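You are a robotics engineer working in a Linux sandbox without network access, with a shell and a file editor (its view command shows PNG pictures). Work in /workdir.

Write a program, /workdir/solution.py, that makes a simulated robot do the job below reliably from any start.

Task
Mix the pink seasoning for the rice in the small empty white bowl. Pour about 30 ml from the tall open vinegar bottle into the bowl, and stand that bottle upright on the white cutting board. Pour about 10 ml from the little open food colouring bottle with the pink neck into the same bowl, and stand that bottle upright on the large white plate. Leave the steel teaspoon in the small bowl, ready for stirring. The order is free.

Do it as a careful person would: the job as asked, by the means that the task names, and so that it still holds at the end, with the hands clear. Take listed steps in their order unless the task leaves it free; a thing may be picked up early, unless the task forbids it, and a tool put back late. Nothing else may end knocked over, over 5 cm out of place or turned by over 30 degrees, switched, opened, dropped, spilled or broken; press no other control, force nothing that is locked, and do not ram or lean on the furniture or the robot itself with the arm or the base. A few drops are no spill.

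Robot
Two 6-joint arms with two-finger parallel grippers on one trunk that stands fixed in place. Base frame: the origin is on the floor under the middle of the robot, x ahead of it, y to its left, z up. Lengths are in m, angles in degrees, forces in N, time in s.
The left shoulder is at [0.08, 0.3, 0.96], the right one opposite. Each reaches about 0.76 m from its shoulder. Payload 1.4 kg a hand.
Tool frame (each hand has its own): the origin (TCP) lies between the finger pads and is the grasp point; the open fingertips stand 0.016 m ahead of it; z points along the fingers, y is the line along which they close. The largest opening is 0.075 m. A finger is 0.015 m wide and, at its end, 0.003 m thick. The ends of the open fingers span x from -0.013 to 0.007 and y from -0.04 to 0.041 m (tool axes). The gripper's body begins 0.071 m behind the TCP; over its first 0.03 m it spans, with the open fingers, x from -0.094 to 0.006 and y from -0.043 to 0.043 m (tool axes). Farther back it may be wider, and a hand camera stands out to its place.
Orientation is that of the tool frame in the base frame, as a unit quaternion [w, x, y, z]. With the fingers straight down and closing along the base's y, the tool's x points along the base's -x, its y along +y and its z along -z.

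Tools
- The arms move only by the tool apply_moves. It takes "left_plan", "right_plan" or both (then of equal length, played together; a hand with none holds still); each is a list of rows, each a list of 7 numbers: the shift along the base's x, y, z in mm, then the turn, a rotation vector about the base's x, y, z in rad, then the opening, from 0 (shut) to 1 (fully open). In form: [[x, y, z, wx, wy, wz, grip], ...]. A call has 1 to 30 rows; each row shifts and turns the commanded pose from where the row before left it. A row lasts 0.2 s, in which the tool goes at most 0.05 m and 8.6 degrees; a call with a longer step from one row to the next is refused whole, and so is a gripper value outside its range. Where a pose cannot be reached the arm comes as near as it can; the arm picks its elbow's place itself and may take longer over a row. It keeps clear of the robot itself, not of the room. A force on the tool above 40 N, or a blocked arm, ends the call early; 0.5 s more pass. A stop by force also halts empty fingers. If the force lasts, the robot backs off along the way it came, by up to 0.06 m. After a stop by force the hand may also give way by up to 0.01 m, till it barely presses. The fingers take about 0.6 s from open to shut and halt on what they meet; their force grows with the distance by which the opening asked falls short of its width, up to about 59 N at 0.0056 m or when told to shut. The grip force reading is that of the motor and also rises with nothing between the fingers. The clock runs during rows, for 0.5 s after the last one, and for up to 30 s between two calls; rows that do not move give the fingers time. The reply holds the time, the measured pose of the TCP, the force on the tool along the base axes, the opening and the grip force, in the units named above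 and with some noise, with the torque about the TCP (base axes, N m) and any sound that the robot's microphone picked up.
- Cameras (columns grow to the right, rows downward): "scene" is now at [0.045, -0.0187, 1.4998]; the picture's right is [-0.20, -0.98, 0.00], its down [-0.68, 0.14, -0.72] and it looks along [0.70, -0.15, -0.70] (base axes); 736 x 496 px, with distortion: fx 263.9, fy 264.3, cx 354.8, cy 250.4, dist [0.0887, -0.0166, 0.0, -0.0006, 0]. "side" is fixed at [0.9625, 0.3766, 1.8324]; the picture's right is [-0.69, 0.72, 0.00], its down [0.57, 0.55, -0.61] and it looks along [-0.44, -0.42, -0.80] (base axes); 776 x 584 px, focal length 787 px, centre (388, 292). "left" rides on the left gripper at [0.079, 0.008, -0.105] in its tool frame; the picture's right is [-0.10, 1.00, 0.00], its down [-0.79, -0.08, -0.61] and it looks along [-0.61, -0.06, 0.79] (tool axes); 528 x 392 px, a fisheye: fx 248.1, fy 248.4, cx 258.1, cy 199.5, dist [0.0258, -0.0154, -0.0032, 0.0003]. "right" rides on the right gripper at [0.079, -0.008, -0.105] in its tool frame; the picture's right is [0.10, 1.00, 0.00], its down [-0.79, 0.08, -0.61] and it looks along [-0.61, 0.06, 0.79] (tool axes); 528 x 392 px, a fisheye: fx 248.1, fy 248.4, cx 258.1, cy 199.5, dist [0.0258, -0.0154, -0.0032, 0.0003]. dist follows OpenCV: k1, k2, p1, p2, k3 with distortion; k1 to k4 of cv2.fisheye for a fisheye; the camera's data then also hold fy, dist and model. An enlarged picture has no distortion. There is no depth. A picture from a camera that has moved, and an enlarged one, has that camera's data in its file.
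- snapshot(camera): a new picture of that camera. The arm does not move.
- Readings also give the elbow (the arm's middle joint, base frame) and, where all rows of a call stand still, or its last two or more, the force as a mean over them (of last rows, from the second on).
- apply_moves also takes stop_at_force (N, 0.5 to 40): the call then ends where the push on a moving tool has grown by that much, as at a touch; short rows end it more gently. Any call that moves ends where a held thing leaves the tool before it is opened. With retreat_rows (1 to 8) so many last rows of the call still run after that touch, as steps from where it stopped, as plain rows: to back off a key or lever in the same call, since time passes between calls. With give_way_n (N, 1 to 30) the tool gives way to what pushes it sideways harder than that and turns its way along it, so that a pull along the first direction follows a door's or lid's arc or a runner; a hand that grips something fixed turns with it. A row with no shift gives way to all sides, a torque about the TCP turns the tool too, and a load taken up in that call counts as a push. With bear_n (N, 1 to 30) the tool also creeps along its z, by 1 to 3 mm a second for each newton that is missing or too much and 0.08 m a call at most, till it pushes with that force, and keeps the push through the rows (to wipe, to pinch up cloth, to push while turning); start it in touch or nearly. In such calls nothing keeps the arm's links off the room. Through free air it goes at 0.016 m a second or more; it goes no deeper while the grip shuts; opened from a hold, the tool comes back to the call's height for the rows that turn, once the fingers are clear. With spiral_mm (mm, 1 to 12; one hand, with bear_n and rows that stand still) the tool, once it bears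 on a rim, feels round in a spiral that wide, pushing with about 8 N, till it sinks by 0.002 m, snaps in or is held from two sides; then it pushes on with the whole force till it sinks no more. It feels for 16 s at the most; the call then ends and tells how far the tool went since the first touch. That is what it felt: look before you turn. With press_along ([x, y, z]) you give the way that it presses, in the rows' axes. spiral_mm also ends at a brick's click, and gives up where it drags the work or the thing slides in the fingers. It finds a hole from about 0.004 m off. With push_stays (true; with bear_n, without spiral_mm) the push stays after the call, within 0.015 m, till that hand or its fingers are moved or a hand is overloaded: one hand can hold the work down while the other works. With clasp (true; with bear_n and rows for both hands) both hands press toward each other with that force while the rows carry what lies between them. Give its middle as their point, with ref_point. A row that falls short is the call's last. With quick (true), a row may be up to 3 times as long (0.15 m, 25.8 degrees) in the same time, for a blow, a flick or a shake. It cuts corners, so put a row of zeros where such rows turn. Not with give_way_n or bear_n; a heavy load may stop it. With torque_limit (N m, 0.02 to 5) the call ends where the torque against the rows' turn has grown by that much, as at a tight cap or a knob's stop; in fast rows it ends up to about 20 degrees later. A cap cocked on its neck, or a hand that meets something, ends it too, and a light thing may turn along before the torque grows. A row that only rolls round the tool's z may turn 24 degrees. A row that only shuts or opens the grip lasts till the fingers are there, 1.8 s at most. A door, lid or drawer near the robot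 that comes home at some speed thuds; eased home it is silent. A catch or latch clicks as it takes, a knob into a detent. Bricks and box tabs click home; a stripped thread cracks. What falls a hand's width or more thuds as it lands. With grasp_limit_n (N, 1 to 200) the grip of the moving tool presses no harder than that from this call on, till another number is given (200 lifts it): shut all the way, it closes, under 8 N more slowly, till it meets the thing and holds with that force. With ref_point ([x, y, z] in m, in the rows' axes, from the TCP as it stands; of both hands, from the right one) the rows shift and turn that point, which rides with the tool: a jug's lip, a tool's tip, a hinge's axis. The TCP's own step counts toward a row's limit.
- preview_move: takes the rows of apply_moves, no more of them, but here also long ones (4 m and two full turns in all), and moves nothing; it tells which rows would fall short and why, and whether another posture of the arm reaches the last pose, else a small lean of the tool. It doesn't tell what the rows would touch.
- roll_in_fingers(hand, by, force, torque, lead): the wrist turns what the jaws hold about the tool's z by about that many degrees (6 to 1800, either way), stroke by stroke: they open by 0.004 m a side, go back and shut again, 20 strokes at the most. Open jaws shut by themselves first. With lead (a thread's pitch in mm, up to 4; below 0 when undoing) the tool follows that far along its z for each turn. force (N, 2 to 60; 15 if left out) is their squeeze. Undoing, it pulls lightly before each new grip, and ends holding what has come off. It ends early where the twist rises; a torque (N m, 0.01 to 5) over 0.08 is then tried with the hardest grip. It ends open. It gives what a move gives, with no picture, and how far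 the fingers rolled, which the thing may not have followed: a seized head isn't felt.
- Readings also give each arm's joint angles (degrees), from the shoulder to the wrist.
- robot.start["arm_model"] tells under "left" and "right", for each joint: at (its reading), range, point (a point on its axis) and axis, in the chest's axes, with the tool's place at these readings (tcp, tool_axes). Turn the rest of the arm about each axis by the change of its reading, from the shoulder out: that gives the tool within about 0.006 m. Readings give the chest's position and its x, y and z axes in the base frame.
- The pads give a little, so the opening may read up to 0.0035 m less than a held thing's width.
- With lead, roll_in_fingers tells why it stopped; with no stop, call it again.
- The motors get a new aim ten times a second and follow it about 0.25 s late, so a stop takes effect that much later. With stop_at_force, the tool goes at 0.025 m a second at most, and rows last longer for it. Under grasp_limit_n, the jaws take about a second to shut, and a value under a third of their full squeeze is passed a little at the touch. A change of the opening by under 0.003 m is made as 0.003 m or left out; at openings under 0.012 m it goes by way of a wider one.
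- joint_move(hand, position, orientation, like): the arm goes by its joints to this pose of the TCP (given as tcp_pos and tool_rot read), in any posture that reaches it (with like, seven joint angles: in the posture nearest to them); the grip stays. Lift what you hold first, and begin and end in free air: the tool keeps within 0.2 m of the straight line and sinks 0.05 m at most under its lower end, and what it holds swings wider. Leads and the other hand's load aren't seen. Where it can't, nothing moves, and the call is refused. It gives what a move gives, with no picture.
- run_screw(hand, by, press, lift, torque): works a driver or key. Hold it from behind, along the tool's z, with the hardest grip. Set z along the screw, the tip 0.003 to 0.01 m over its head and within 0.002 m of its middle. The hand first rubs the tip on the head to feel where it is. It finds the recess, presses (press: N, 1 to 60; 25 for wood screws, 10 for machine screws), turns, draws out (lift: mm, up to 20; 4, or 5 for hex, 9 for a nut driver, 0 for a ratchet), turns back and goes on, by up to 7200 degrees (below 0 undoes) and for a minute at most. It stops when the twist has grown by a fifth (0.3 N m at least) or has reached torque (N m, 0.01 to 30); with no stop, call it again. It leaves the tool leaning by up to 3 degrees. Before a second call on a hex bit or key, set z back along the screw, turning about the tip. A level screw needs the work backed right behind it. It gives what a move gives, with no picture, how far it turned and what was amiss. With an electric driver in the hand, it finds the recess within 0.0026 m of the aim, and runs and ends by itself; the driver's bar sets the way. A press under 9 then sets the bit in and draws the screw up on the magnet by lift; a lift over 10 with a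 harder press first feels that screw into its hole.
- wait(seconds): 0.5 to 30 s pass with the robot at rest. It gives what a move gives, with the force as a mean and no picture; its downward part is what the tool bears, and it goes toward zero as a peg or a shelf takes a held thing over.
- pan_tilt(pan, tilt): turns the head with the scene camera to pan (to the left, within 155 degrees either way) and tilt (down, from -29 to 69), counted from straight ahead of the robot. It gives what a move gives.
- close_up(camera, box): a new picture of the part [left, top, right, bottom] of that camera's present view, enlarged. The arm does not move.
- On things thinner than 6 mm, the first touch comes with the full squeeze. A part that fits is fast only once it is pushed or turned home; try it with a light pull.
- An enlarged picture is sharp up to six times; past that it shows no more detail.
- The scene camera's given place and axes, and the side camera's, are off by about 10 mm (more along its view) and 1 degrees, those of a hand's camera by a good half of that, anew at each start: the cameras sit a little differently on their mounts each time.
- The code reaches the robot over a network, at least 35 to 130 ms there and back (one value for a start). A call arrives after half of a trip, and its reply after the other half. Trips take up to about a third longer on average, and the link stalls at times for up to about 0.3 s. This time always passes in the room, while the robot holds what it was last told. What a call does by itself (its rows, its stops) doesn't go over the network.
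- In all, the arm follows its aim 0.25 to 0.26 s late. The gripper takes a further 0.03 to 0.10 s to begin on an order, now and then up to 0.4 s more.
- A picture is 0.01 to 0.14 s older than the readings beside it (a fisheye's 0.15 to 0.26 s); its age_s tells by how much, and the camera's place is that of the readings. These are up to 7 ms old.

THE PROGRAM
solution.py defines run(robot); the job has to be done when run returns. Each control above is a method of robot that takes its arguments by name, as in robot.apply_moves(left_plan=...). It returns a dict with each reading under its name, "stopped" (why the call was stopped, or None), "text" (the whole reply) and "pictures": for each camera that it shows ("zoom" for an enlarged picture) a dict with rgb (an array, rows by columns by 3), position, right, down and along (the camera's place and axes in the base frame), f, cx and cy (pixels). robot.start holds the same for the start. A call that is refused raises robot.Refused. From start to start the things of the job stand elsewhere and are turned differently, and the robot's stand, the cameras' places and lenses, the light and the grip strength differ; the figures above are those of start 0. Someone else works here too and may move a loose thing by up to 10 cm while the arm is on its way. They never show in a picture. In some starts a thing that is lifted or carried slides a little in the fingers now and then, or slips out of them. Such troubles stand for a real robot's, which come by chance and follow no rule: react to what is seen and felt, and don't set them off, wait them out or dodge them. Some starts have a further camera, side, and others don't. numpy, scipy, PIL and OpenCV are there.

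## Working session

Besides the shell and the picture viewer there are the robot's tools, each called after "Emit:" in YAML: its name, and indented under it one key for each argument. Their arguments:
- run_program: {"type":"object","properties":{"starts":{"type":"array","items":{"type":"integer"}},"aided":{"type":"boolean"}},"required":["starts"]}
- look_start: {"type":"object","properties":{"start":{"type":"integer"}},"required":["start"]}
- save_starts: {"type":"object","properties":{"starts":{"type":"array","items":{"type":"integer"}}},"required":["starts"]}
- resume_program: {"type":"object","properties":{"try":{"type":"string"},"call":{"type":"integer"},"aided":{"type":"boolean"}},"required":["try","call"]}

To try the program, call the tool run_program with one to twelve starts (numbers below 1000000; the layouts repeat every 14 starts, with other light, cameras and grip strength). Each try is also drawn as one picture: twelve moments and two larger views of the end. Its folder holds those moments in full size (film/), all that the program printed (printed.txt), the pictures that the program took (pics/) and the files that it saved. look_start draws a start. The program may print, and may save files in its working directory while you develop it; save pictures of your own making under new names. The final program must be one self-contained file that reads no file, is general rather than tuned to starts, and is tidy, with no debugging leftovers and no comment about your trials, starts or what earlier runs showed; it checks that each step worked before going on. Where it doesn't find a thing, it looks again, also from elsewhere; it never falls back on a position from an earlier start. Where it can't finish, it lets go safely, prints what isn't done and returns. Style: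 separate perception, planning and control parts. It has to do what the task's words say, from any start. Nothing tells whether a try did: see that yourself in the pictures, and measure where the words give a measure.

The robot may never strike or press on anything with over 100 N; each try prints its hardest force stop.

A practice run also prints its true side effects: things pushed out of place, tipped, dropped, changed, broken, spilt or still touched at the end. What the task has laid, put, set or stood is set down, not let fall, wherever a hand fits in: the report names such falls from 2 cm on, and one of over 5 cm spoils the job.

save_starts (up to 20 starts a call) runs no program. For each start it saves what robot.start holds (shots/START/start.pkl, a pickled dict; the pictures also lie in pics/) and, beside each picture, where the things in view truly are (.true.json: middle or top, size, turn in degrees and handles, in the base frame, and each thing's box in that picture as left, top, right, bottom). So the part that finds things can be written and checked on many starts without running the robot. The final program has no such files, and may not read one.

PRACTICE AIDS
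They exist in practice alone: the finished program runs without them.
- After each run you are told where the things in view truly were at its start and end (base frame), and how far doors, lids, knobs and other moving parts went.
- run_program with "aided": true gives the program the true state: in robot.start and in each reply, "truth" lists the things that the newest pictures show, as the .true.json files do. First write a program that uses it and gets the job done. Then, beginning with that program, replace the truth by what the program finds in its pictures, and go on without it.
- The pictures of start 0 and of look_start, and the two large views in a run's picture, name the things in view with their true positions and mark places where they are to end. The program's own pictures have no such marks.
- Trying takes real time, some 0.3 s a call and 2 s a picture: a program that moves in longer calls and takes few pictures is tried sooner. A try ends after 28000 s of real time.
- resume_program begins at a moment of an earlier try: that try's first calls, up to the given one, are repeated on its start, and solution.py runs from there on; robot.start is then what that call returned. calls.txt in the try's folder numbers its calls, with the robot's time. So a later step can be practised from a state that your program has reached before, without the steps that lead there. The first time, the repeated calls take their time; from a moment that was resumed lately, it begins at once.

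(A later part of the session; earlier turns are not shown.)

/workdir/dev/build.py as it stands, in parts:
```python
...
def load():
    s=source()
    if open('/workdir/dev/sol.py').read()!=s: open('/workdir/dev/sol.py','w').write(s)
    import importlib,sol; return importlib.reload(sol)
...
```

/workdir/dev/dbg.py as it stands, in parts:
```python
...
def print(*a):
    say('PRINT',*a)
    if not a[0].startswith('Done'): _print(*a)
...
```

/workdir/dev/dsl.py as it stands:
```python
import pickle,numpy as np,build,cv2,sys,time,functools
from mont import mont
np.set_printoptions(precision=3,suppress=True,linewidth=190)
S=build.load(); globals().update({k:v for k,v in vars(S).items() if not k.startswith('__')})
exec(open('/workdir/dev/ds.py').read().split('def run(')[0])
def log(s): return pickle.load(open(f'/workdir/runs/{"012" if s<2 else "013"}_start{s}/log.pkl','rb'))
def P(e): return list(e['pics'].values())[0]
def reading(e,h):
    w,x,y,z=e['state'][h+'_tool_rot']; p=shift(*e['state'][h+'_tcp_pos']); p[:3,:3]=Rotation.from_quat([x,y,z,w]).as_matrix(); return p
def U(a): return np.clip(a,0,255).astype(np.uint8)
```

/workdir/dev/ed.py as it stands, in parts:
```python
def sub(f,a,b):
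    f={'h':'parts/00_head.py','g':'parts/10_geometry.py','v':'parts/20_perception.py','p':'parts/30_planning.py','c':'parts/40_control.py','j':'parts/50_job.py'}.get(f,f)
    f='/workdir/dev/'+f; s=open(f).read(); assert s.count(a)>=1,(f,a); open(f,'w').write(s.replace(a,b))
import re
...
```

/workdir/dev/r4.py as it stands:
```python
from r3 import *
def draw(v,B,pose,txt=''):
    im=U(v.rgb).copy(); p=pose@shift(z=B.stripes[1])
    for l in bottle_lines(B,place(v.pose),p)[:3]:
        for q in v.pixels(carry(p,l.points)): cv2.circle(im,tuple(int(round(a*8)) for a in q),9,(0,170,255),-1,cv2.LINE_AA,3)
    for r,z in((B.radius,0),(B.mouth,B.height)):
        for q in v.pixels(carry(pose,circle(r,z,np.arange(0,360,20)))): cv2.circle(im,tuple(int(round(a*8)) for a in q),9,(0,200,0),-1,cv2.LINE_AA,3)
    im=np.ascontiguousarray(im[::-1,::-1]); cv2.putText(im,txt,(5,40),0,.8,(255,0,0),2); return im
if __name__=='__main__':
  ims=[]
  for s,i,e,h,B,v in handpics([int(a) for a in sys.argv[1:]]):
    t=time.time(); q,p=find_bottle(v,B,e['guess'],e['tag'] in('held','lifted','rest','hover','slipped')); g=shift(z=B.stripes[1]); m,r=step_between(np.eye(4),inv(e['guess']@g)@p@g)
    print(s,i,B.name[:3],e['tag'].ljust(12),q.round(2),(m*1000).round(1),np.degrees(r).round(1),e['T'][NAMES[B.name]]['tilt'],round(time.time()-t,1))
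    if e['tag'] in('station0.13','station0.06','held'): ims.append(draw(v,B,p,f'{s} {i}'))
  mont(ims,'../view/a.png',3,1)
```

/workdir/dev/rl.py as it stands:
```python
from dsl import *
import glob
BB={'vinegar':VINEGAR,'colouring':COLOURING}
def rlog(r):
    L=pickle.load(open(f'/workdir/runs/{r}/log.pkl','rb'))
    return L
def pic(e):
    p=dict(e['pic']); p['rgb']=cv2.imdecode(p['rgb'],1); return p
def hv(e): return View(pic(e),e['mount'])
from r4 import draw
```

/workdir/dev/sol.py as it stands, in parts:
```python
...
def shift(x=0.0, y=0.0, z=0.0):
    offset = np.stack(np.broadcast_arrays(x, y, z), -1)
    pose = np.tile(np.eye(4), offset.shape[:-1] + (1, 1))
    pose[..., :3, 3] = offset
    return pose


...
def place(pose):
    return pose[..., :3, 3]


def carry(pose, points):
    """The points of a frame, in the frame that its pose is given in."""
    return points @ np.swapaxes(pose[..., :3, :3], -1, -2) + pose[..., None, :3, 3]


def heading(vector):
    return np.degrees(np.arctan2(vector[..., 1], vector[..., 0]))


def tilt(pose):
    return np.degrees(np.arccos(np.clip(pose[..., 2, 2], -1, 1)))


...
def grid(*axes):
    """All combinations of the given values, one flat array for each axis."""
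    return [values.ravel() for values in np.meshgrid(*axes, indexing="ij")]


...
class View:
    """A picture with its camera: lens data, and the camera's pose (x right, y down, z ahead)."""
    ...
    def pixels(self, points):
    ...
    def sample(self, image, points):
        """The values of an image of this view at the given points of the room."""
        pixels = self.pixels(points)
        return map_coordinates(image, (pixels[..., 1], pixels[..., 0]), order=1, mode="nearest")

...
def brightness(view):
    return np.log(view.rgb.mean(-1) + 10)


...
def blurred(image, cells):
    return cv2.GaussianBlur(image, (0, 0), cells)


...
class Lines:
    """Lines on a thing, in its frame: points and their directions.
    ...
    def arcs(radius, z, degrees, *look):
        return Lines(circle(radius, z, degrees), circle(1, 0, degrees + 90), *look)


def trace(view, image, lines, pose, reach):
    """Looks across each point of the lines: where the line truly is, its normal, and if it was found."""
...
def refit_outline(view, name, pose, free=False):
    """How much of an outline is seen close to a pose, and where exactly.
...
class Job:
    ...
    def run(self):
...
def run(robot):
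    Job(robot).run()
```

View /workdir/view/a.png

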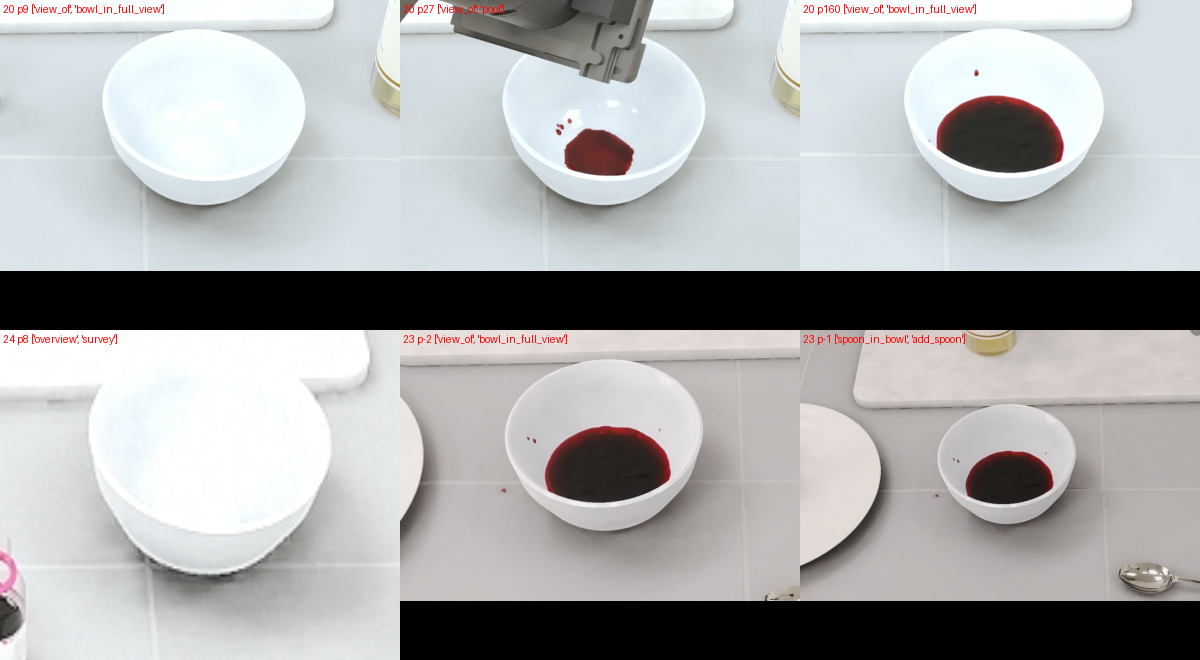

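```bash
cd /workdir/runs; grep -B9 -A0 "STOPPED" 020_start20/dbg.txt | cut -c1-170; grep -A16 RESUME 020_start20/dbg.txt | grep left_;  sed -n 300,312p 020_start20/calls.txt; echo; grep -B14 "STOPPED" 020_start25/dbg.txt | cut -c1-170; grep -A16 RESUME 020_start25/dbg.txt | grep left_; grep -A22 "PRINT Trying again: the left" 020_start25/dbg.txt | cut -c1-150; grep -E "tilt aim|advance|check_hold" 020_start25/dbg.txt | tail -16 | cut -c1-130
```

```text
499 [285 p130] plan_errand left 1.23 False [0.005 0.    0.094]
513 [290 p131] find_bottle vin False 1.00 [2. 3. 1.] [-1.  0.  0.] None
513 [290 p131] agree left [-5. -8.  0.] rise -8 skew [0. 0. 0.] [ 1.3  1.  -1.4]
516 [293 p132] find_bottle vin False 1.00 [0. 3. 0.] [-0.  -0.2 -0. ] None
516 [293 p132] agree left [-3. -6.  0.] rise -8 skew [0. 0. 0.] [ 1.3  1.2 -1.4]
518 [295 p133] find_bottle vin False 1.00 [1. 1. 0.] [ 0.  -0.2  0. ] None
518 [295 p133] agree left [-2. -6.  0.] rise -8 skew [0. 0. 0.] [ 1.3  1.4 -1.5]
524 [299 p134] find_bottle vin False 0.79 [-1. -0.  0.] [-1.2  0.3 -0. ] None
524 [299 p134] agree left [-3. -5.  0.] rise -8 skew [0. 0. 0.] [ 1.   1.1 -0.3]
532 STOPPED stopped in row 6 (left hand): the held thing left the tool; the commanded pose is now the measured one
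left_tcp_pos: [0.4485, -0.2125, 1.065]
left_tool_rot: [0.602, 0.283, 0.704, -0.248]
left_force: [0.3, -0.3, 0.6]
left_moment: [-0.02, 0.01, -0.02]
left_width: 0.0344
left_gripper_force: 54.7
left_joint angles: [55.6, 33.3, 0.0, 78.4, -12.7, 101.3, 2.2]
left_elbow: [0.1529, 0.1642, 1.1809]
300 525.7 s apply_moves
301 526.9 s apply_moves
302 528.0 s wait
303 529.3 s apply_moves
304 531.8 s apply_moves
305 533.2 s apply_moves
306 535.5 s apply_moves
307 541.6 s apply_moves
308 541.7 s close_up
309 541.9 s close_up
310 547.1 s close_up
311 547.2 s close_up
312 548.5 s apply_moves

404 [253 p107] pool_volume 39.59503535061707
404 [255 p109] update unseen [] bow[0.526 0.047]
404 [256 p110] refit_outline bowl 0.98 [-12.  -2.  13.] [-0.   0.2 -0. ]
404 [257 p111] spoon_leans_in 0.23
404 [259 p113] find_spoon 0.61 [0.384 0.029 0.9  ] -72 None
404 [259 p113] update unseen [] boa[0.758 0.065] pla[0.519 0.31 ] bow[0.525 0.047] vin[0.715 0.145] col[0.532 0.315] pin[0.593 0.415] yel[ 0.491 -0.315] spo[0.362 0.096]
404 [259 p113] take_spoon left 1.63 (array([0.09 , 0.   , 0.015]), 0.036)
404 [259 p113] take_spoon right 3.30 (array([ 0.096, -0.002,  0.016]), 0.036)
426 [265 p114] find_spoon 0.67 [0.396 0.039 0.9  ] -68 None
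426 [265 p114] agree left [7. 9. 0.] rise 13 skew [0. 0. 0.] [-0.5 -3.6  0.3]
432 [269 p114] lower_to_touch True [-0. -1. 12.]
434 [272 p115] find_spoon 0.59 [0.393 0.04  0.9  ] -68 None
434 [272 p115] agree left [5. 9. 0.] rise -0 skew [0. 0. 0.] [-0.5 -3.6  0.3]
442 [278 p115] lower_to_touch True [-1. -1. -1.]
447 STOPPED stopped in row 10 (left hand): the held thing left the tool; the commanded pose is now the measured one
left_tcp_pos: [0.3993, 0.0208, 0.9664]
left_tool_rot: [0.121, 0.553, 0.82, -0.085]
left_force: [1.2, -0.1, 0.9]
left_moment: [0.01, 0.03, -0.02]
left_width: 0.0
left_gripper_force: 46.7
left_joint angles: [38.9, 33.3, 0.0, 63.8, 68.1, 81.5, -28.0]
left_elbow: [0.188, 0.196, 1.1811]
447 PRINT Trying again: the left arm stopped: stopped in row 10 (left hand): the held thing left the tool; the commanded pose is now the measured one
452 [284 p117] update unseen [] bow[0.526 0.047]
452 [285 p118] refit_outline bowl 0.97 [-12.  -2.  12.] [-0.1  0.1 -0. ]
452 [286 p119] spoon_leans_in 0.20
452 [288 p121] find_spoon 0.70 [0.383 0.02  0.9  ] -72 None
452 [288 p121] update unseen [] boa[0.758 0.065] pla[0.519 0.31 ] bow[0.526 0.047] vin[0.715 0.145] col[0.532 0.315] pin[0.593 0.415] yel[ 0.491 -0.31
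452 [288 p121] take_spoon left 1.59 (array([0.09 , 0.   , 0.015]), 0.036)
452 [288 p121] take_spoon right 3.13 (array([ 0.094, -0.002,  0.016]), 0.036)
468 [293 p122] find_spoon 0.54 [0.391 0.031 0.9  ] -68 None
468 [293 p122] agree left [ 3. 10.  0.] rise -1 skew [0. 0. 0.] [-0.5 -3.6  0.3]
476 [300 p122] lower_to_touch True [ 0.  1. -1.]
480 [304 p123] find_spoon 0.56 [0.391 0.033 0.9  ] -68 None
480 [304 p123] agree left [ 4. 12.  0.] rise -1 skew [0. 0. 0.] [-0.5 -3.6  0.3]
487 [310 p123] lower_to_touch True [-1.  1. -1.]
492 [313 p123] take_spoon w [0.0014, 0.075]
499 [316 p124] refit_outline bowl 0.87 [-12.  -1.  13.] [0.2 0.2 0. ]
506 [320 p124] lay_spoon w [0.0244, 0.075]
511 [323 p126] update unseen [] bow[0.526 0.047]
511 [324 p127] refit_outline bowl 0.94 [-11.  -1.  12.] [-0.   0.1 -0. ]
511 [325 p128] spoon_leans_in 0.56
511 PRINT Done: 9.9 of 10 ml colouring poured
511 PRINT Done: colouring bottle on the plate
511 PRINT Done: 29.7 of 30 ml vinegar poured
249 [159 p67] trim tilt aim 87.07 read 85.29 err [-1.  0.  0.] F [-4.5, -4.1, -6.1]
252 [161 p68] advance 0.1 next 88.33
257 [163 p69] trim tilt aim 88.33 read 86.14 err [-1.  0.  0.] F [-5.7, -5.7, -6.0]
260 [165 p70] advance 0.1 next 89.68
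265 [167 p71] trim tilt aim 89.68 read 87.50 err [0. 1. 1.] F [-4.8, -5.9, -6.3]
268 [169 p72] advance 0.1 next 91.03
274 [171 p73] trim tilt aim 91.03 read 89.00 err [0. 1. 2.] F [-9.5, -9.5, -7.4]
278 [175 p75] advance 11.7 next 91.25
278 [176 p76] check_hold True secure False [0.023 0.    0.101] 20.4
288 [180 p77] check_hold False secure False [0.023 0.    0.101] 20.4
293 [184 p78] check_hold False secure False [0.023 0.    0.101] 20.4
363 [225 p94] trim tilt aim 70.00 read 68.33 err [ 1.  1. 17.] F [-0.4, 0.9, -2.1]
365 [227 p95] check_hold True secure True [0.012 0.    0.09 ] 21.9
370 [228 p95] trim tilt aim 86.65 read 85.20 err [-2.  2. -4.] F [-5.4, 3.1, -4.7]
375 [232 p97] advance 28.9 next 85.59
384 [238 p100] check_hold True secure True [ 0.012 -0.     0.091] 20.7
```

Emit:
save_starts:
  starts: [100,101,102,103,104,105,106,107,108,109,110,111,112,113,114,115,116,117,118,119]

```text
shots/100: start.pkl, pics/000_scene.true.json, pics/000_right.true.json, pics/000_left.true.json, pics/000_side.true.json
shots/101: start.pkl, pics/000_scene.true.json, pics/000_right.true.json, pics/000_left.true.json, pics/000_side.true.json
shots/102: start.pkl, pics/000_scene.true.json, pics/000_right.true.json, pics/000_left.true.json, pics/000_side.true.json
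shots/103: start.pkl, pics/000_scene.true.json, pics/000_right.true.json, pics/000_left.true.json, pics/000_side.true.json
shots/104: start.pkl, pics/000_scene.true.json, pics/000_right.true.json, pics/000_left.true.json, pics/000_side.true.json
shots/105: start.pkl, pics/000_scene.true.json, pics/000_right.true.json, pics/000_left.true.json, pics/000_side.true.json
shots/106: start.pkl, pics/000_scene.true.json, pics/000_right.true.json, pics/000_left.true.json, pics/000_side.true.json
shots/107: start.pkl, pics/000_scene.true.json, pics/000_right.true.json, pics/000_left.true.json, pics/000_side.true.json
shots/108: start.pkl, pics/000_scene.true.json, pics/000_right.true.json, pics/000_left.true.json, pics/000_side.true.json
shots/109: start.pkl, pics/000_scene.true.json, pics/000_right.true.json, pics/000_left.true.json, pics/000_side.true.json
shots/110: start.pkl, pics/000_scene.true.json, pics/000_right.true.json, pics/000_left.true.json, pics/000_side.true.json
shots/111: start.pkl, pics/000_scene.true.json, pics/000_right.true.json, pics/000_left.true.json, pics/000_side.true.json
shots/112: start.pkl, pics/000_scene.true.json, pics/000_right.true.json, pics/000_left.true.json, pics/000_side.true.json
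shots/113: start.pkl, pics/000_scene.true.json, pics/000_right.true.json, pics/000_left.true.json, pics/000_side.true.json
shots/114: start.pkl, pics/000_scene.true.json, pics/000_right.true.json, pics/000_left.true.json, pics/000_side.true.json
shots/115: start.pkl, pics/000_scene.true.json, pics/000_right.true.json, pics/000_left.true.json, pics/000_side.true.json
shots/116: start.pkl, pics/000_scene.true.json, pics/000_right.true.json, pics/000_left.true.json, pics/000_side.true.json
shots/117: start.pkl, pics/000_scene.true.json, pics/000_right.true.json, pics/000_left.true.json, pics/000_side.true.json
shots/118: start.pkl, pics/000_scene.true.json, pics/000_right.true.json, pics/000_left.true.json, pics/000_side.true.json
shots/119: start.pkl, pics/000_scene.true.json, pics/000_right.true.json, pics/000_left.true.json, pics/000_side.true.json
```

```bash
cd /workdir/dev; cat > b6.py <<'E'
from rl import *
import re
r=sys.argv[1]; B=sys.argv[2]
L=rlog(r)
for l in open(f'../runs/{r}/dbg.txt'):
    m=re.match(r'(\d+) \[\d+ p(\d+)\] (\w+) (.*)',l)
    if not m: continue
    t,i,f,x=m.groups(); e=L[int(i)]
    if f=='find_bottle': on=e['B'][:3]==B
    if not globals().get('on'): continue
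    if f=='find_bottle' and e['held']: print(f"\n{t} p{i} seen {e['res'][0]:.2f} tcp {place(inv(e['res'][1]))*1000} pitch {tilt(e['res'][1])-90:.1f}",end=' | ')
    if f=='trim': print(x[:44],end=' ')
    if f in('advance','pour','check_hold'): print(f,x[:50],end=' ')
    if f=='agree' : last=x
    if f=='pick': print('PICK',last,end=' ')
E
python3 - <<'E'
import subprocess
for a in (('020_start25','vin'),('020_start27','vin')):
    o=subprocess.run(['python3','b6.py',*a],capture_output=True,text=True,cwd='/workdir/dev'); import re
    print(re.sub(r'(\.\d)\d\d(?=[ \]])',r'\1',re.sub(' +',' ',o.stdout)),o.stderr)
E
```

```text
178 p50 seen 0.83 tcp [ 4.6 0.04 95.7] pitch 16.9 | PICK right [-7. 18. 0.] rise -21 skew [0. 0. 0.] [ 1.3 4.7 -3.9] pour 1.44 toward 112.5 twist -50 above 0.0 aside [0. tilt aim 70.00 read 68.01 err [ 0. -1. 17.] 
192 p53 seen 0.96 tcp [ 6.9 0.0 95.8] pitch 17.8 | check_hold True secure True [0.0 0. 0.0] 17.8 tilt aim 80.00 read 78.31 err [-0. -0. 2.] advance 0.1 next 81.35 
199 p55 seen 0.96 tcp [ 8.0 -0.0 95.9] pitch 20.0 | check_hold True secure True [ 0.0 -0. 0.0] 20.0 tilt aim 80.55 read 78.71 err [-0. -1. 3.] advance 0.0 next 81.90 
206 p57 seen 0.96 tcp [ 7.9 0.1 96.0] pitch 19.7 | tilt aim 81.90 read 79.90 err [-1. -0. -2.] advance 0.0 next 83.26 
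213 p59 seen 0.96 tcp [ 8.0 0.0 95.9] pitch 20.0 | tilt aim 83.26 read 81.30 err [-2. -0. -4.] advance 0.0 next 84.61 
220 p61 seen 0.96 tcp [ 9.5 0.1 95.9] pitch 23.9 | check_hold True secure True [0.01 0. 0.0] 23.9 tilt aim 83.81 read 82.07 err [ 0. -1. -1.] advance 0.1 next 85.16 
228 p63 seen 0.96 tcp [ 9.5 0.1 95.9] pitch 24.0 | tilt aim 85.16 read 83.17 err [ 0. 1. -3.] advance 0.0 next 86.52 
236 p65 seen 0.96 tcp [14.4 0.2 98.4] pitch 25.1 | check_hold True secure True [0.0 0. 0.0] 25.1 tilt aim 85.72 read 83.43 err [-0. 0. 1.] advance -0.9 next 87.07 
244 p67 seen 0.96 tcp [14.1 0.4 98.6] pitch 24.7 | tilt aim 87.07 read 85.29 err [-1. 0. 0.] advance 0.1 next 88.33 
252 p69 seen 0.96 tcp [14.3 0.1 98.55 ] pitch 24.9 | tilt aim 88.33 read 86.14 err [-1. 0. 0.] advance 0.1 next 89.68 
260 p71 seen 0.96 tcp [14.38 0.6 98.5] pitch 25.0 | tilt aim 89.68 read 87.50 err [0. 1. 1.] F [ advance 0.1 next 91.03 
268 p73 seen 0.96 tcp [14.4 0.1 98.4] pitch 25.1 | tilt aim 91.03 read 89.00 err [0. 1. 2.] F [ advance 11.7 next 91.25 
278 p76 seen 0.96 tcp [ 22.8 0.2 101.1] pitch 20.4 | check_hold True secure False [0.0 0. 0.1] 20.4 
288 p77 seen 1.00 tcp [ 22.9 -0.0 101.0] pitch 20.5 | check_hold False secure False [0.0 0. 0.1] 20.4 
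293 p78 seen 1.00 tcp [ 22.5 -0.3 101.5] pitch 19.7 | check_hold False secure False [0.0 0. 0.1] 20.4 
335 p87 seen 0.83 tcp [ 7.12 1.0 91.0] pitch 16.8 | PICK left [17. 22. 0.] rise 13 skew [0. 0. 0.] [-0.5 -3.6 0.3] pour 1.26 toward -97.5 twist 40 above 0.0 aside [0. 0 pour 1.26 toward -97.5 twist 40 above 0.0 aside [0. 0 tilt aim 70.00 read 68.33 err [ 1. 1. 17.] 
365 p95 seen 1.00 tcp [12.1 0.4 90.4] pitch 21.9 | check_hold True secure True [0.0 0. 0.09 ] 21.9 tilt aim 86.65 read 85.20 err [-2. 2. -4.] advance 28.9 next 85.59 
375 p98 seen 1.00 tcp [12.17 0.2 90.3] pitch 22.0 | 
384 p100 seen 0.96 tcp [11.6 -0.4 90.8] pitch 20.7 | check_hold True secure True [ 0.0 -0. 0.0] 20.7 
389 p102 seen 0.96 tcp [11.7 -0.1 90.8] pitch 20.8 | 
396 p103 seen 0.92 tcp [11.7 0.17 90.8] pitch 20.9 |  

208 p56 seen 0.92 tcp [ 8.0 -0.6 98.2] pitch 16.4 | PICK left [-19. -9. 0.] rise -17 skew [0. 0. 0.] [-0.5 3.7 1. ] pour 1.59 toward -112.5 twist 50 above 0.0 aside [0. tilt aim 70.00 read 68.39 err [-1. 1. 19.] 
220 p59 seen 1.00 tcp [ 8.6 0.1 98.1] pitch 16.9 | check_hold True secure True [0.0 0. 0.0] 16.9 tilt aim 80.00 read 78.39 err [0. 1. 0.] F [ advance 0.3 next 81.35 
227 p61 seen 1.00 tcp [ 8.7 -0.1 97.9] pitch 17.3 | check_hold True secure True [ 0.0 -0. 0.0] 17.3 tilt aim 80.55 read 79.18 err [-1. 1. -5.] advance 0.3 next 81.90 
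234 p63 seen 1.00 tcp [ 8.6 -0.0 98.13 ] pitch 17.0 | tilt aim 81.90 read 80.71 err [-0. 0. 2.] advance 0.3 next 83.25 
242 p65 seen 1.00 tcp [10.4 0.2 97.9] pitch 20.0 | check_hold True secure True [0.01 0. 0.0] 20.0 tilt aim 82.45 read 80.87 err [-0. 0. -1.] advance 0.3 next 83.81 
249 p67 seen 1.00 tcp [11.1 0.3 97.9] pitch 21.8 | check_hold True secure True [0.0 0. 0.0] 21.8 tilt aim 83.01 read 81.50 err [0. 1. 1.] F [ advance 0.3 next 84.36 
257 p69 seen 1.00 tcp [11.2 0.3 97.8] pitch 22.0 | tilt aim 84.36 read 82.69 err [-0. 0. -1.] advance 0.3 next 85.71 
265 p71 seen 1.00 tcp [11.2 0.3 97.8] pitch 22.0 | tilt aim 85.71 read 84.11 err [ 0. 1. -0.] advance 0.3 next 87.06 
273 p73 seen 1.00 tcp [11.2 0.3 97.8] pitch 22.0 | tilt aim 87.06 read 85.32 err [-0. -0. -0.] advance 0.4 next 88.40 
280 p75 seen 0.96 tcp [12.2 0.4 97.6] pitch 25.4 | check_hold True secure True [0.0 0. 0.0] 25.4 tilt aim 87.60 read 86.21 err [ 0. -0. -1.] advance 1.1 next 88.89 
289 p77 seen 0.96 tcp [12.2 0.3 97.6] pitch 25.3 | tilt aim 88.89 read 87.66 err [-0. 0. 1.] advance 9.0 next 89.47 
300 p80 seen 1.00 tcp [17.4 0.3 99.1] pitch 22.5 | check_hold True secure False [0.0 0. 0.0] 22.5 
308 p81 seen 1.00 tcp [16.98 0.1 99.5] pitch 21.7 | 
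316 p82 seen 1.00 tcp [16.8 0.2 99.7] pitch 20.9 | check_hold True secure True [0.0 0. 0.1 ] 20.9 
354 p91 seen 0.75 tcp [ 4.0 1.7 96.1] pitch 15.9 | PICK left [-14. -5. 0.] rise -14 skew [0. 0. 0.] [-0.5 2.9 0.8] pour 1.53 toward -112.5 twist 50 above 0.0 aside [0. tilt aim 70.00 read 68.17 err [ 2. -1. 16.] 
366 p94 seen 1.00 tcp [ 4.4 0.4 95.55 ] pitch 17.7 | check_hold True secure True [0.0 0. 0.0] 17.7 tilt aim 84.87 read 83.29 err [-0. 1. -2.] advance 9.4 next 86.17 
374 p96 seen 1.00 tcp [ 4.75 0.6 95.1] pitch 19.0 | check_hold True secure True [0.0 0.0 0.0] 19.0 tilt aim 85.37 read 83.89 err [ 0. 2. -3.] advance 8.6 next 86.73 
382 p98 seen 1.00 tcp [ 4.5 0.6 95.2] pitch 18.6 | tilt aim 86.73 read 85.28 err [0. 0. 0.] F [ advance 8.6 next 88.08 
390 p100 seen 1.00 tcp [ 4.5 0.5 95.5] pitch 18.0 | tilt aim 88.08 read 86.18 err [ 1. -1. 0.] advance 15.0 next 88.81 
400 p103 seen 1.00 tcp [ 4.7 0.59 95.3] pitch 18.8 | tilt aim 88.81 read 87.15 err [-0. -0. 1.] advance 24.3 next 88.54 
410 p106 seen 1.00 tcp [ 4.4 0.5 95.6] pitch 17.9 | check_hold True secure True [0.0 0.0 0.0] 17.9 tilt aim 87.74 read 86.20 err [0. 1. 2.] F [ advance 24.5 next 88.34 
418 p108 seen 1.00 tcp [ 4.5 0.5 95.5] pitch 18.0 | tilt aim 88.34 read 86.77 err [1. 0. 2.] F [ advance 25.0 next 88.93 
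429 p111 seen 1.00 tcp [ 4.6 0.52 95.7] pitch 20.2 | check_hold True secure True [0.0 0.0 0.0] 20.2 tilt aim 88.13 read 86.34 err [ 1. -0. 2.] advance 25.3 next 88.72 
437 p113 seen 0.96 tcp [ 4.66 0.4 95.7] pitch 20.2 | tilt aim 88.72 read 86.94 err [ 0. -0. 1.] advance 26.1 next 89.28 
445 p115 seen 0.96 tcp [ 4.6 0.6 95.6] pitch 20.5 | tilt aim 89.28 read 87.35 err [2. 0. 1.] F [ advance 29.2 next 89.61 
456 p118 seen 1.00 tcp [ 4.5 0.5 95.9] pitch 21.9 | check_hold True secure True [0.0 0.0 0.0] 21.9 
465 p120 seen 0.92 tcp [ 3.5 0.0 102.5] pitch 24.6 | check_hold True secure True [0.0 0. 0.1] 24.6 
471 p122 seen 0.92 tcp [ 3.6 0.4 102.56 ] pitch 24.7 | 
476 p123 seen 0.92 tcp [ 4.1 -0.01 102.2] pitch 24.9 |  
```

Emit:
save_starts:
  starts: [120,121,122,123,124,125,126,127,128,129,130,131,132,133,134,135,136,137,138,139]

```text
shots/120: start.pkl, pics/000_scene.true.json, pics/000_right.true.json, pics/000_left.true.json, pics/000_side.true.json
shots/121: start.pkl, pics/000_scene.true.json, pics/000_right.true.json, pics/000_left.true.json, pics/000_side.true.json
shots/122: start.pkl, pics/000_scene.true.json, pics/000_right.true.json, pics/000_left.true.json, pics/000_side.true.json
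shots/123: start.pkl, pics/000_scene.true.json, pics/000_right.true.json, pics/000_left.true.json, pics/000_side.true.json
shots/124: start.pkl, pics/000_scene.true.json, pics/000_right.true.json, pics/000_left.true.json, pics/000_side.true.json
shots/125: start.pkl, pics/000_scene.true.json, pics/000_right.true.json, pics/000_left.true.json, pics/000_side.true.json
shots/126: start.pkl, pics/000_scene.true.json, pics/000_right.true.json, pics/000_left.true.json, pics/000_side.true.json
shots/127: start.pkl, pics/000_scene.true.json, pics/000_right.true.json, pics/000_left.true.json, pics/000_side.true.json
shots/128: start.pkl, pics/000_scene.true.json, pics/000_right.true.json, pics/000_left.true.json, pics/000_side.true.json
shots/129: start.pkl, pics/000_scene.true.json, pics/000_right.true.json, pics/000_left.true.json, pics/000_side.true.json
shots/130: start.pkl, pics/000_scene.true.json, pics/000_right.true.json, pics/000_left.true.json, pics/000_side.true.json
shots/131: start.pkl, pics/000_scene.true.json, pics/000_right.true.json, pics/000_left.true.json, pics/000_side.true.json
shots/132: start.pkl, pics/000_scene.true.json, pics/000_right.true.json, pics/000_left.true.json, pics/000_side.true.json
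shots/133: start.pkl, pics/000_scene.true.json, pics/000_right.true.json, pics/000_left.true.json, pics/000_side.true.json
shots/134: start.pkl, pics/000_scene.true.json, pics/000_right.true.json, pics/000_left.true.json, pics/000_side.true.json
shots/135: start.pkl, pics/000_scene.true.json, pics/000_right.true.json, pics/000_left.true.json, pics/000_side.true.json
shots/136: start.pkl, pics/000_scene.true.json, pics/000_right.true.json, pics/000_left.true.json, pics/000_side.true.json
shots/137: start.pkl, pics/000_scene.true.json, pics/000_right.true.json, pics/000_left.true.json, pics/000_side.true.json
shots/138: start.pkl, pics/000_scene.true.json, pics/000_right.true.json, pics/000_left.true.json, pics/000_side.true.json
shots/139: start.pkl, pics/000_scene.true.json, pics/000_right.true.json, pics/000_left.true.json, pics/000_side.true.json
```

Emit:
save_starts:
  starts: [140,141,142,143,144,145,146,147,148,149,150,151,152,153,154,155,156,157,158,159]

```text
shots/140: start.pkl, pics/000_scene.true.json, pics/000_right.true.json, pics/000_left.true.json, pics/000_side.true.json
shots/141: start.pkl, pics/000_scene.true.json, pics/000_right.true.json, pics/000_left.true.json, pics/000_side.true.json
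shots/142: start.pkl, pics/000_scene.true.json, pics/000_right.true.json, pics/000_left.true.json, pics/000_side.true.json
shots/143: start.pkl, pics/000_scene.true.json, pics/000_right.true.json, pics/000_left.true.json, pics/000_side.true.json
shots/144: start.pkl, pics/000_scene.true.json, pics/000_right.true.json, pics/000_left.true.json, pics/000_side.true.json
shots/145: start.pkl, pics/000_scene.true.json, pics/000_right.true.json, pics/000_left.true.json, pics/000_side.true.json
shots/146: start.pkl, pics/000_scene.true.json, pics/000_right.true.json, pics/000_left.true.json, pics/000_side.true.json
shots/147: start.pkl, pics/000_scene.true.json, pics/000_right.true.json, pics/000_left.true.json, pics/000_side.true.json
shots/148: start.pkl, pics/000_scene.true.json, pics/000_right.true.json, pics/000_left.true.json, pics/000_side.true.json
shots/149: start.pkl, pics/000_scene.true.json, pics/000_right.true.json, pics/000_left.true.json, pics/000_side.true.json
shots/150: start.pkl, pics/000_scene.true.json, pics/000_right.true.json, pics/000_left.true.json, pics/000_side.true.json
shots/151: start.pkl, pics/000_scene.true.json, pics/000_right.true.json, pics/000_left.true.json, pics/000_side.true.json
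shots/152: start.pkl, pics/000_scene.true.json, pics/000_right.true.json, pics/000_left.true.json, pics/000_side.true.json
shots/153: start.pkl, pics/000_scene.true.json, pics/000_right.true.json, pics/000_left.true.json, pics/000_side.true.json
shots/154: start.pkl, pics/000_scene.true.json, pics/000_right.true.json, pics/000_left.true.json, pics/000_side.true.json
shots/155: start.pkl, pics/000_scene.true.json, pics/000_right.true.json, pics/000_left.true.json, pics/000_side.true.json
shots/156: start.pkl, pics/000_scene.true.json, pics/000_right.true.json, pics/000_left.true.json, pics/000_side.true.json
shots/157: start.pkl, pics/000_scene.true.json, pics/000_right.true.json, pics/000_left.true.json, pics/000_side.true.json
shots/158: start.pkl, pics/000_scene.true.json, pics/000_right.true.json, pics/000_left.true.json, pics/000_side.true.json
shots/159: start.pkl, pics/000_scene.true.json, pics/000_right.true.json, pics/000_left.true.json, pics/000_side.true.json
```

```bash
cd /workdir/dev; cat > b7.py <<'E'
from rl import *
from PIL import Image
import json,os
R=[]
for s in list(range(0,32))+list(range(100,160)):
    d=f'../shots/{s}/pics' if os.path.exists(f'../shots/{s}') else f'../runs/020_start{s}/pics'
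    row=[s]
    for c in('scene','left','right'):
        rgb=np.array(Image.open(f'{d}/000_{c}.png').convert('RGB')).astype(np.float32)
        if c=='scene':
            j=json.load(open(f'{d}/000_scene.json')); j['rgb']=rgb; v=View(j)
            P=place(shift(*grid(np.arange(.45,.7,.01),np.arange(-.3,.3,.01)),.9))
            m=[np.median(v.sample(rgb[...,k],P)) for k in range(3)]
            g=rgb.mean(-1); hf=np.abs(g-blurred(g,1)); row+=m+[np.median(hf)*10,np.percentile(hf,99)]
        else: row.append(np.median(rgb[100:300,130:400]))
    R.append(row)
R=np.array(R); o=np.argsort(R[:,2]); np.set_printoptions(precision=0)
print(R[o[:6]],R[o[-14:]],np.percentile(R,[0,5,50,95,100],axis=0),sep='\n')
for k,n in((4,'noise'),(5,'sharp'),(6,'l'),(7,'r')): o=np.argsort(R[:,k]); print(n,R[o[:5],0],R[o[-5:],0])
o=np.argsort(R[:,1]/R[:,3]); print('cast',R[o[:4],:4],R[o[-4:],:4])
E
python3 b7.py
```

```text
[[  3. 162. 164. 167.   5.  16.  90.  85.]
 [ 22. 177. 176. 177.  13.  20. 100. 105.]
 [123. 192. 177. 171.  14.  22. 121. 117.]
 [  6. 183. 179. 180.   6.  17. 131. 133.]
 [  5. 195. 180. 170.  12.  25.  96. 115.]
 [  4. 184. 182. 182.   7.  16. 113. 120.]]
[[114. 217. 216. 217.  10.  21. 111. 120.]
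 [139. 218. 217. 217.   6.  27. 100. 101.]
 [121. 225. 217. 213.   6.  20. 105.  92.]
 [141. 225. 218. 212.  11.  18. 138. 119.]
 [116. 220. 219. 220.   6.  31.  81.  86.]
 [136. 210. 221. 230.   8.  31.  79.  93.]
 [154. 227. 222. 216.   8.  31.  99. 113.]
 [140. 228. 224. 219.  12.  27.  91. 101.]
 [152. 230. 224. 222.  11.  31.  83.  87.]
 [138. 222. 225. 227.  11.  27.  98.  97.]
 [  2. 236. 228. 223.  12.  21. 133. 138.]
 [133. 238. 230. 232.   6.  20.  97. 100.]
 [ 20. 222. 230. 234.   6.  20.  99.  85.]
 [ 24. 230. 233. 234.   8.  34.  71.  65.]]
[[  0. 162. 164. 167.   5.  16.  68.  65.]
 [  5. 184. 181. 180.   5.  17.  79.  85.]
 [114. 204. 202. 201.   8.  24. 100. 100.]
 [154. 228. 224. 225.  14.  31. 142. 129.]
 [159. 238. 233. 234.  15.  34. 149. 141.]]
noise [124. 106. 112.   3. 142.] [100. 137. 146. 126. 145.]
sharp [  3. 124.   4.   6.  30.] [146. 107.  10.  24. 149.]
l [110. 101.  24.  30.   8.] [118. 132. 142. 104. 148.]
r [ 24. 110. 101. 100.  20.] [  6. 148. 128.   2. 118.]
cast [[155. 179. 198. 211.]
 [136. 210. 221. 230.]
 [144. 193. 204. 212.]
 [137. 186. 198. 200.]] [[123. 192. 177. 171.]
 [145. 217. 199. 192.]
 [  5. 195. 180. 170.]
 [ 16. 218. 196. 181.]]
```

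```bash
cd /workdir/dev; cat > b8.py <<'E'
from rl import *
from scipy.interpolate import CubicSpline
D=[]
for s in (21,22,23,25,26,27,28,29,30,31):
    L=rlog(f'020_start{s}'); e=[e for e in L if 'bowl' in e][0]; v=View(pic(e))
    seen,pose=refit_outline(v,'bowl',e['bowl'],True); D.append((s,v,pose))
slopes=np.array([.3,.35,.4,.5,.6,.7,.8,.9,1.,1.1])
z0=np.array([.045,.04,.036,.031,.027,.024,.021,.019,.018,.017]); r0=np.interp(z0,[.007,.015,.025,.036,.047,.057],[.032,.042,.049,.053,.056,.058])
for it in range(3):
  M=[]
  for s,v,pose in D:
    eye=carry(inv(pose),place(v.pose)[None])[0]; d=norm(eye[:2]); c=(r0+slopes*(eye[2]-z0))/d; ok=c<.995
    row=[]
    for side in(1,-1):
        ang=heading(eye)+side*np.degrees(np.arccos(np.clip(c,-1,1))); ln=Lines.arcs(r0,z0,ang)
        t,n,f=trace(v,brightness(v),ln,pose,.004)
        m0=((v.pixels(carry(pose,ln.points))-t)*n).sum(-1); m1=((v.pixels(carry(pose,Lines.arcs(r0+1e-4,z0,ang).points))-t)*n).sum(-1)
        row.append(np.where(ok&f,-m0/(m1-m0)*1e-4,np.nan))
    M+=row
  M=np.array(M); print(np.nanmedian(M,0)*1000,np.nanstd(M,0)*1000,np.isfinite(M).sum(0)); r0=r0+np.nan_to_num(np.nanmedian(M,0))
print(r0*1000, (r0-slopes*z0)*1000)
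c=r0-slopes*z0; print('z at tangent',-np.gradient(c,slopes)*1000)
E
python3 b8.py 2>&1 | grep -v Warn
```

```text
  M=np.array(M); print(np.nanmedian(M,0)*1000,np.nanstd(M,0)*1000,np.isfinite(M).sum(0)); r0=r0+np.nan_to_num(np.nanmedian(M,0))
  var = nanvar(a, axis=axis, dtype=dtype, out=out, ddof=ddof,
[ 0.408  0.516 -0.049 -0.923 -0.952 -0.426  0.082  0.019    nan    nan] [0.098 0.059 0.075 0.097 0.094 0.059 0.061 0.03    nan   nan] [20 20 20 20 20 20  8  2  0  0]
[-0.008  0.006 -0.001 -0.017  0.012 -0.016 -0.013  0.       nan    nan] [0.097 0.065 0.076 0.102 0.089 0.057 0.058 0.03    nan   nan] [20 20 20 20 20 20  8  2  0  0]
[ 0.     0.    -0.    -0.001 -0.001 -0.002  0.011  0.       nan    nan] [0.098 0.066 0.076 0.102 0.09  0.057 0.058 0.03    nan   nan] [20 20 20 20 20 20  8  2  0  0]
[55.855 54.613 52.949 50.241 48.787 47.856 46.281 44.819 44.1   43.4  ] [42.355 40.613 38.549 34.741 32.587 31.056 29.481 27.719 26.1   24.7  ]
z at tangent [34.847 38.054 40.202 29.813 18.425 15.531 16.686 16.904 15.095 14.   ]
```

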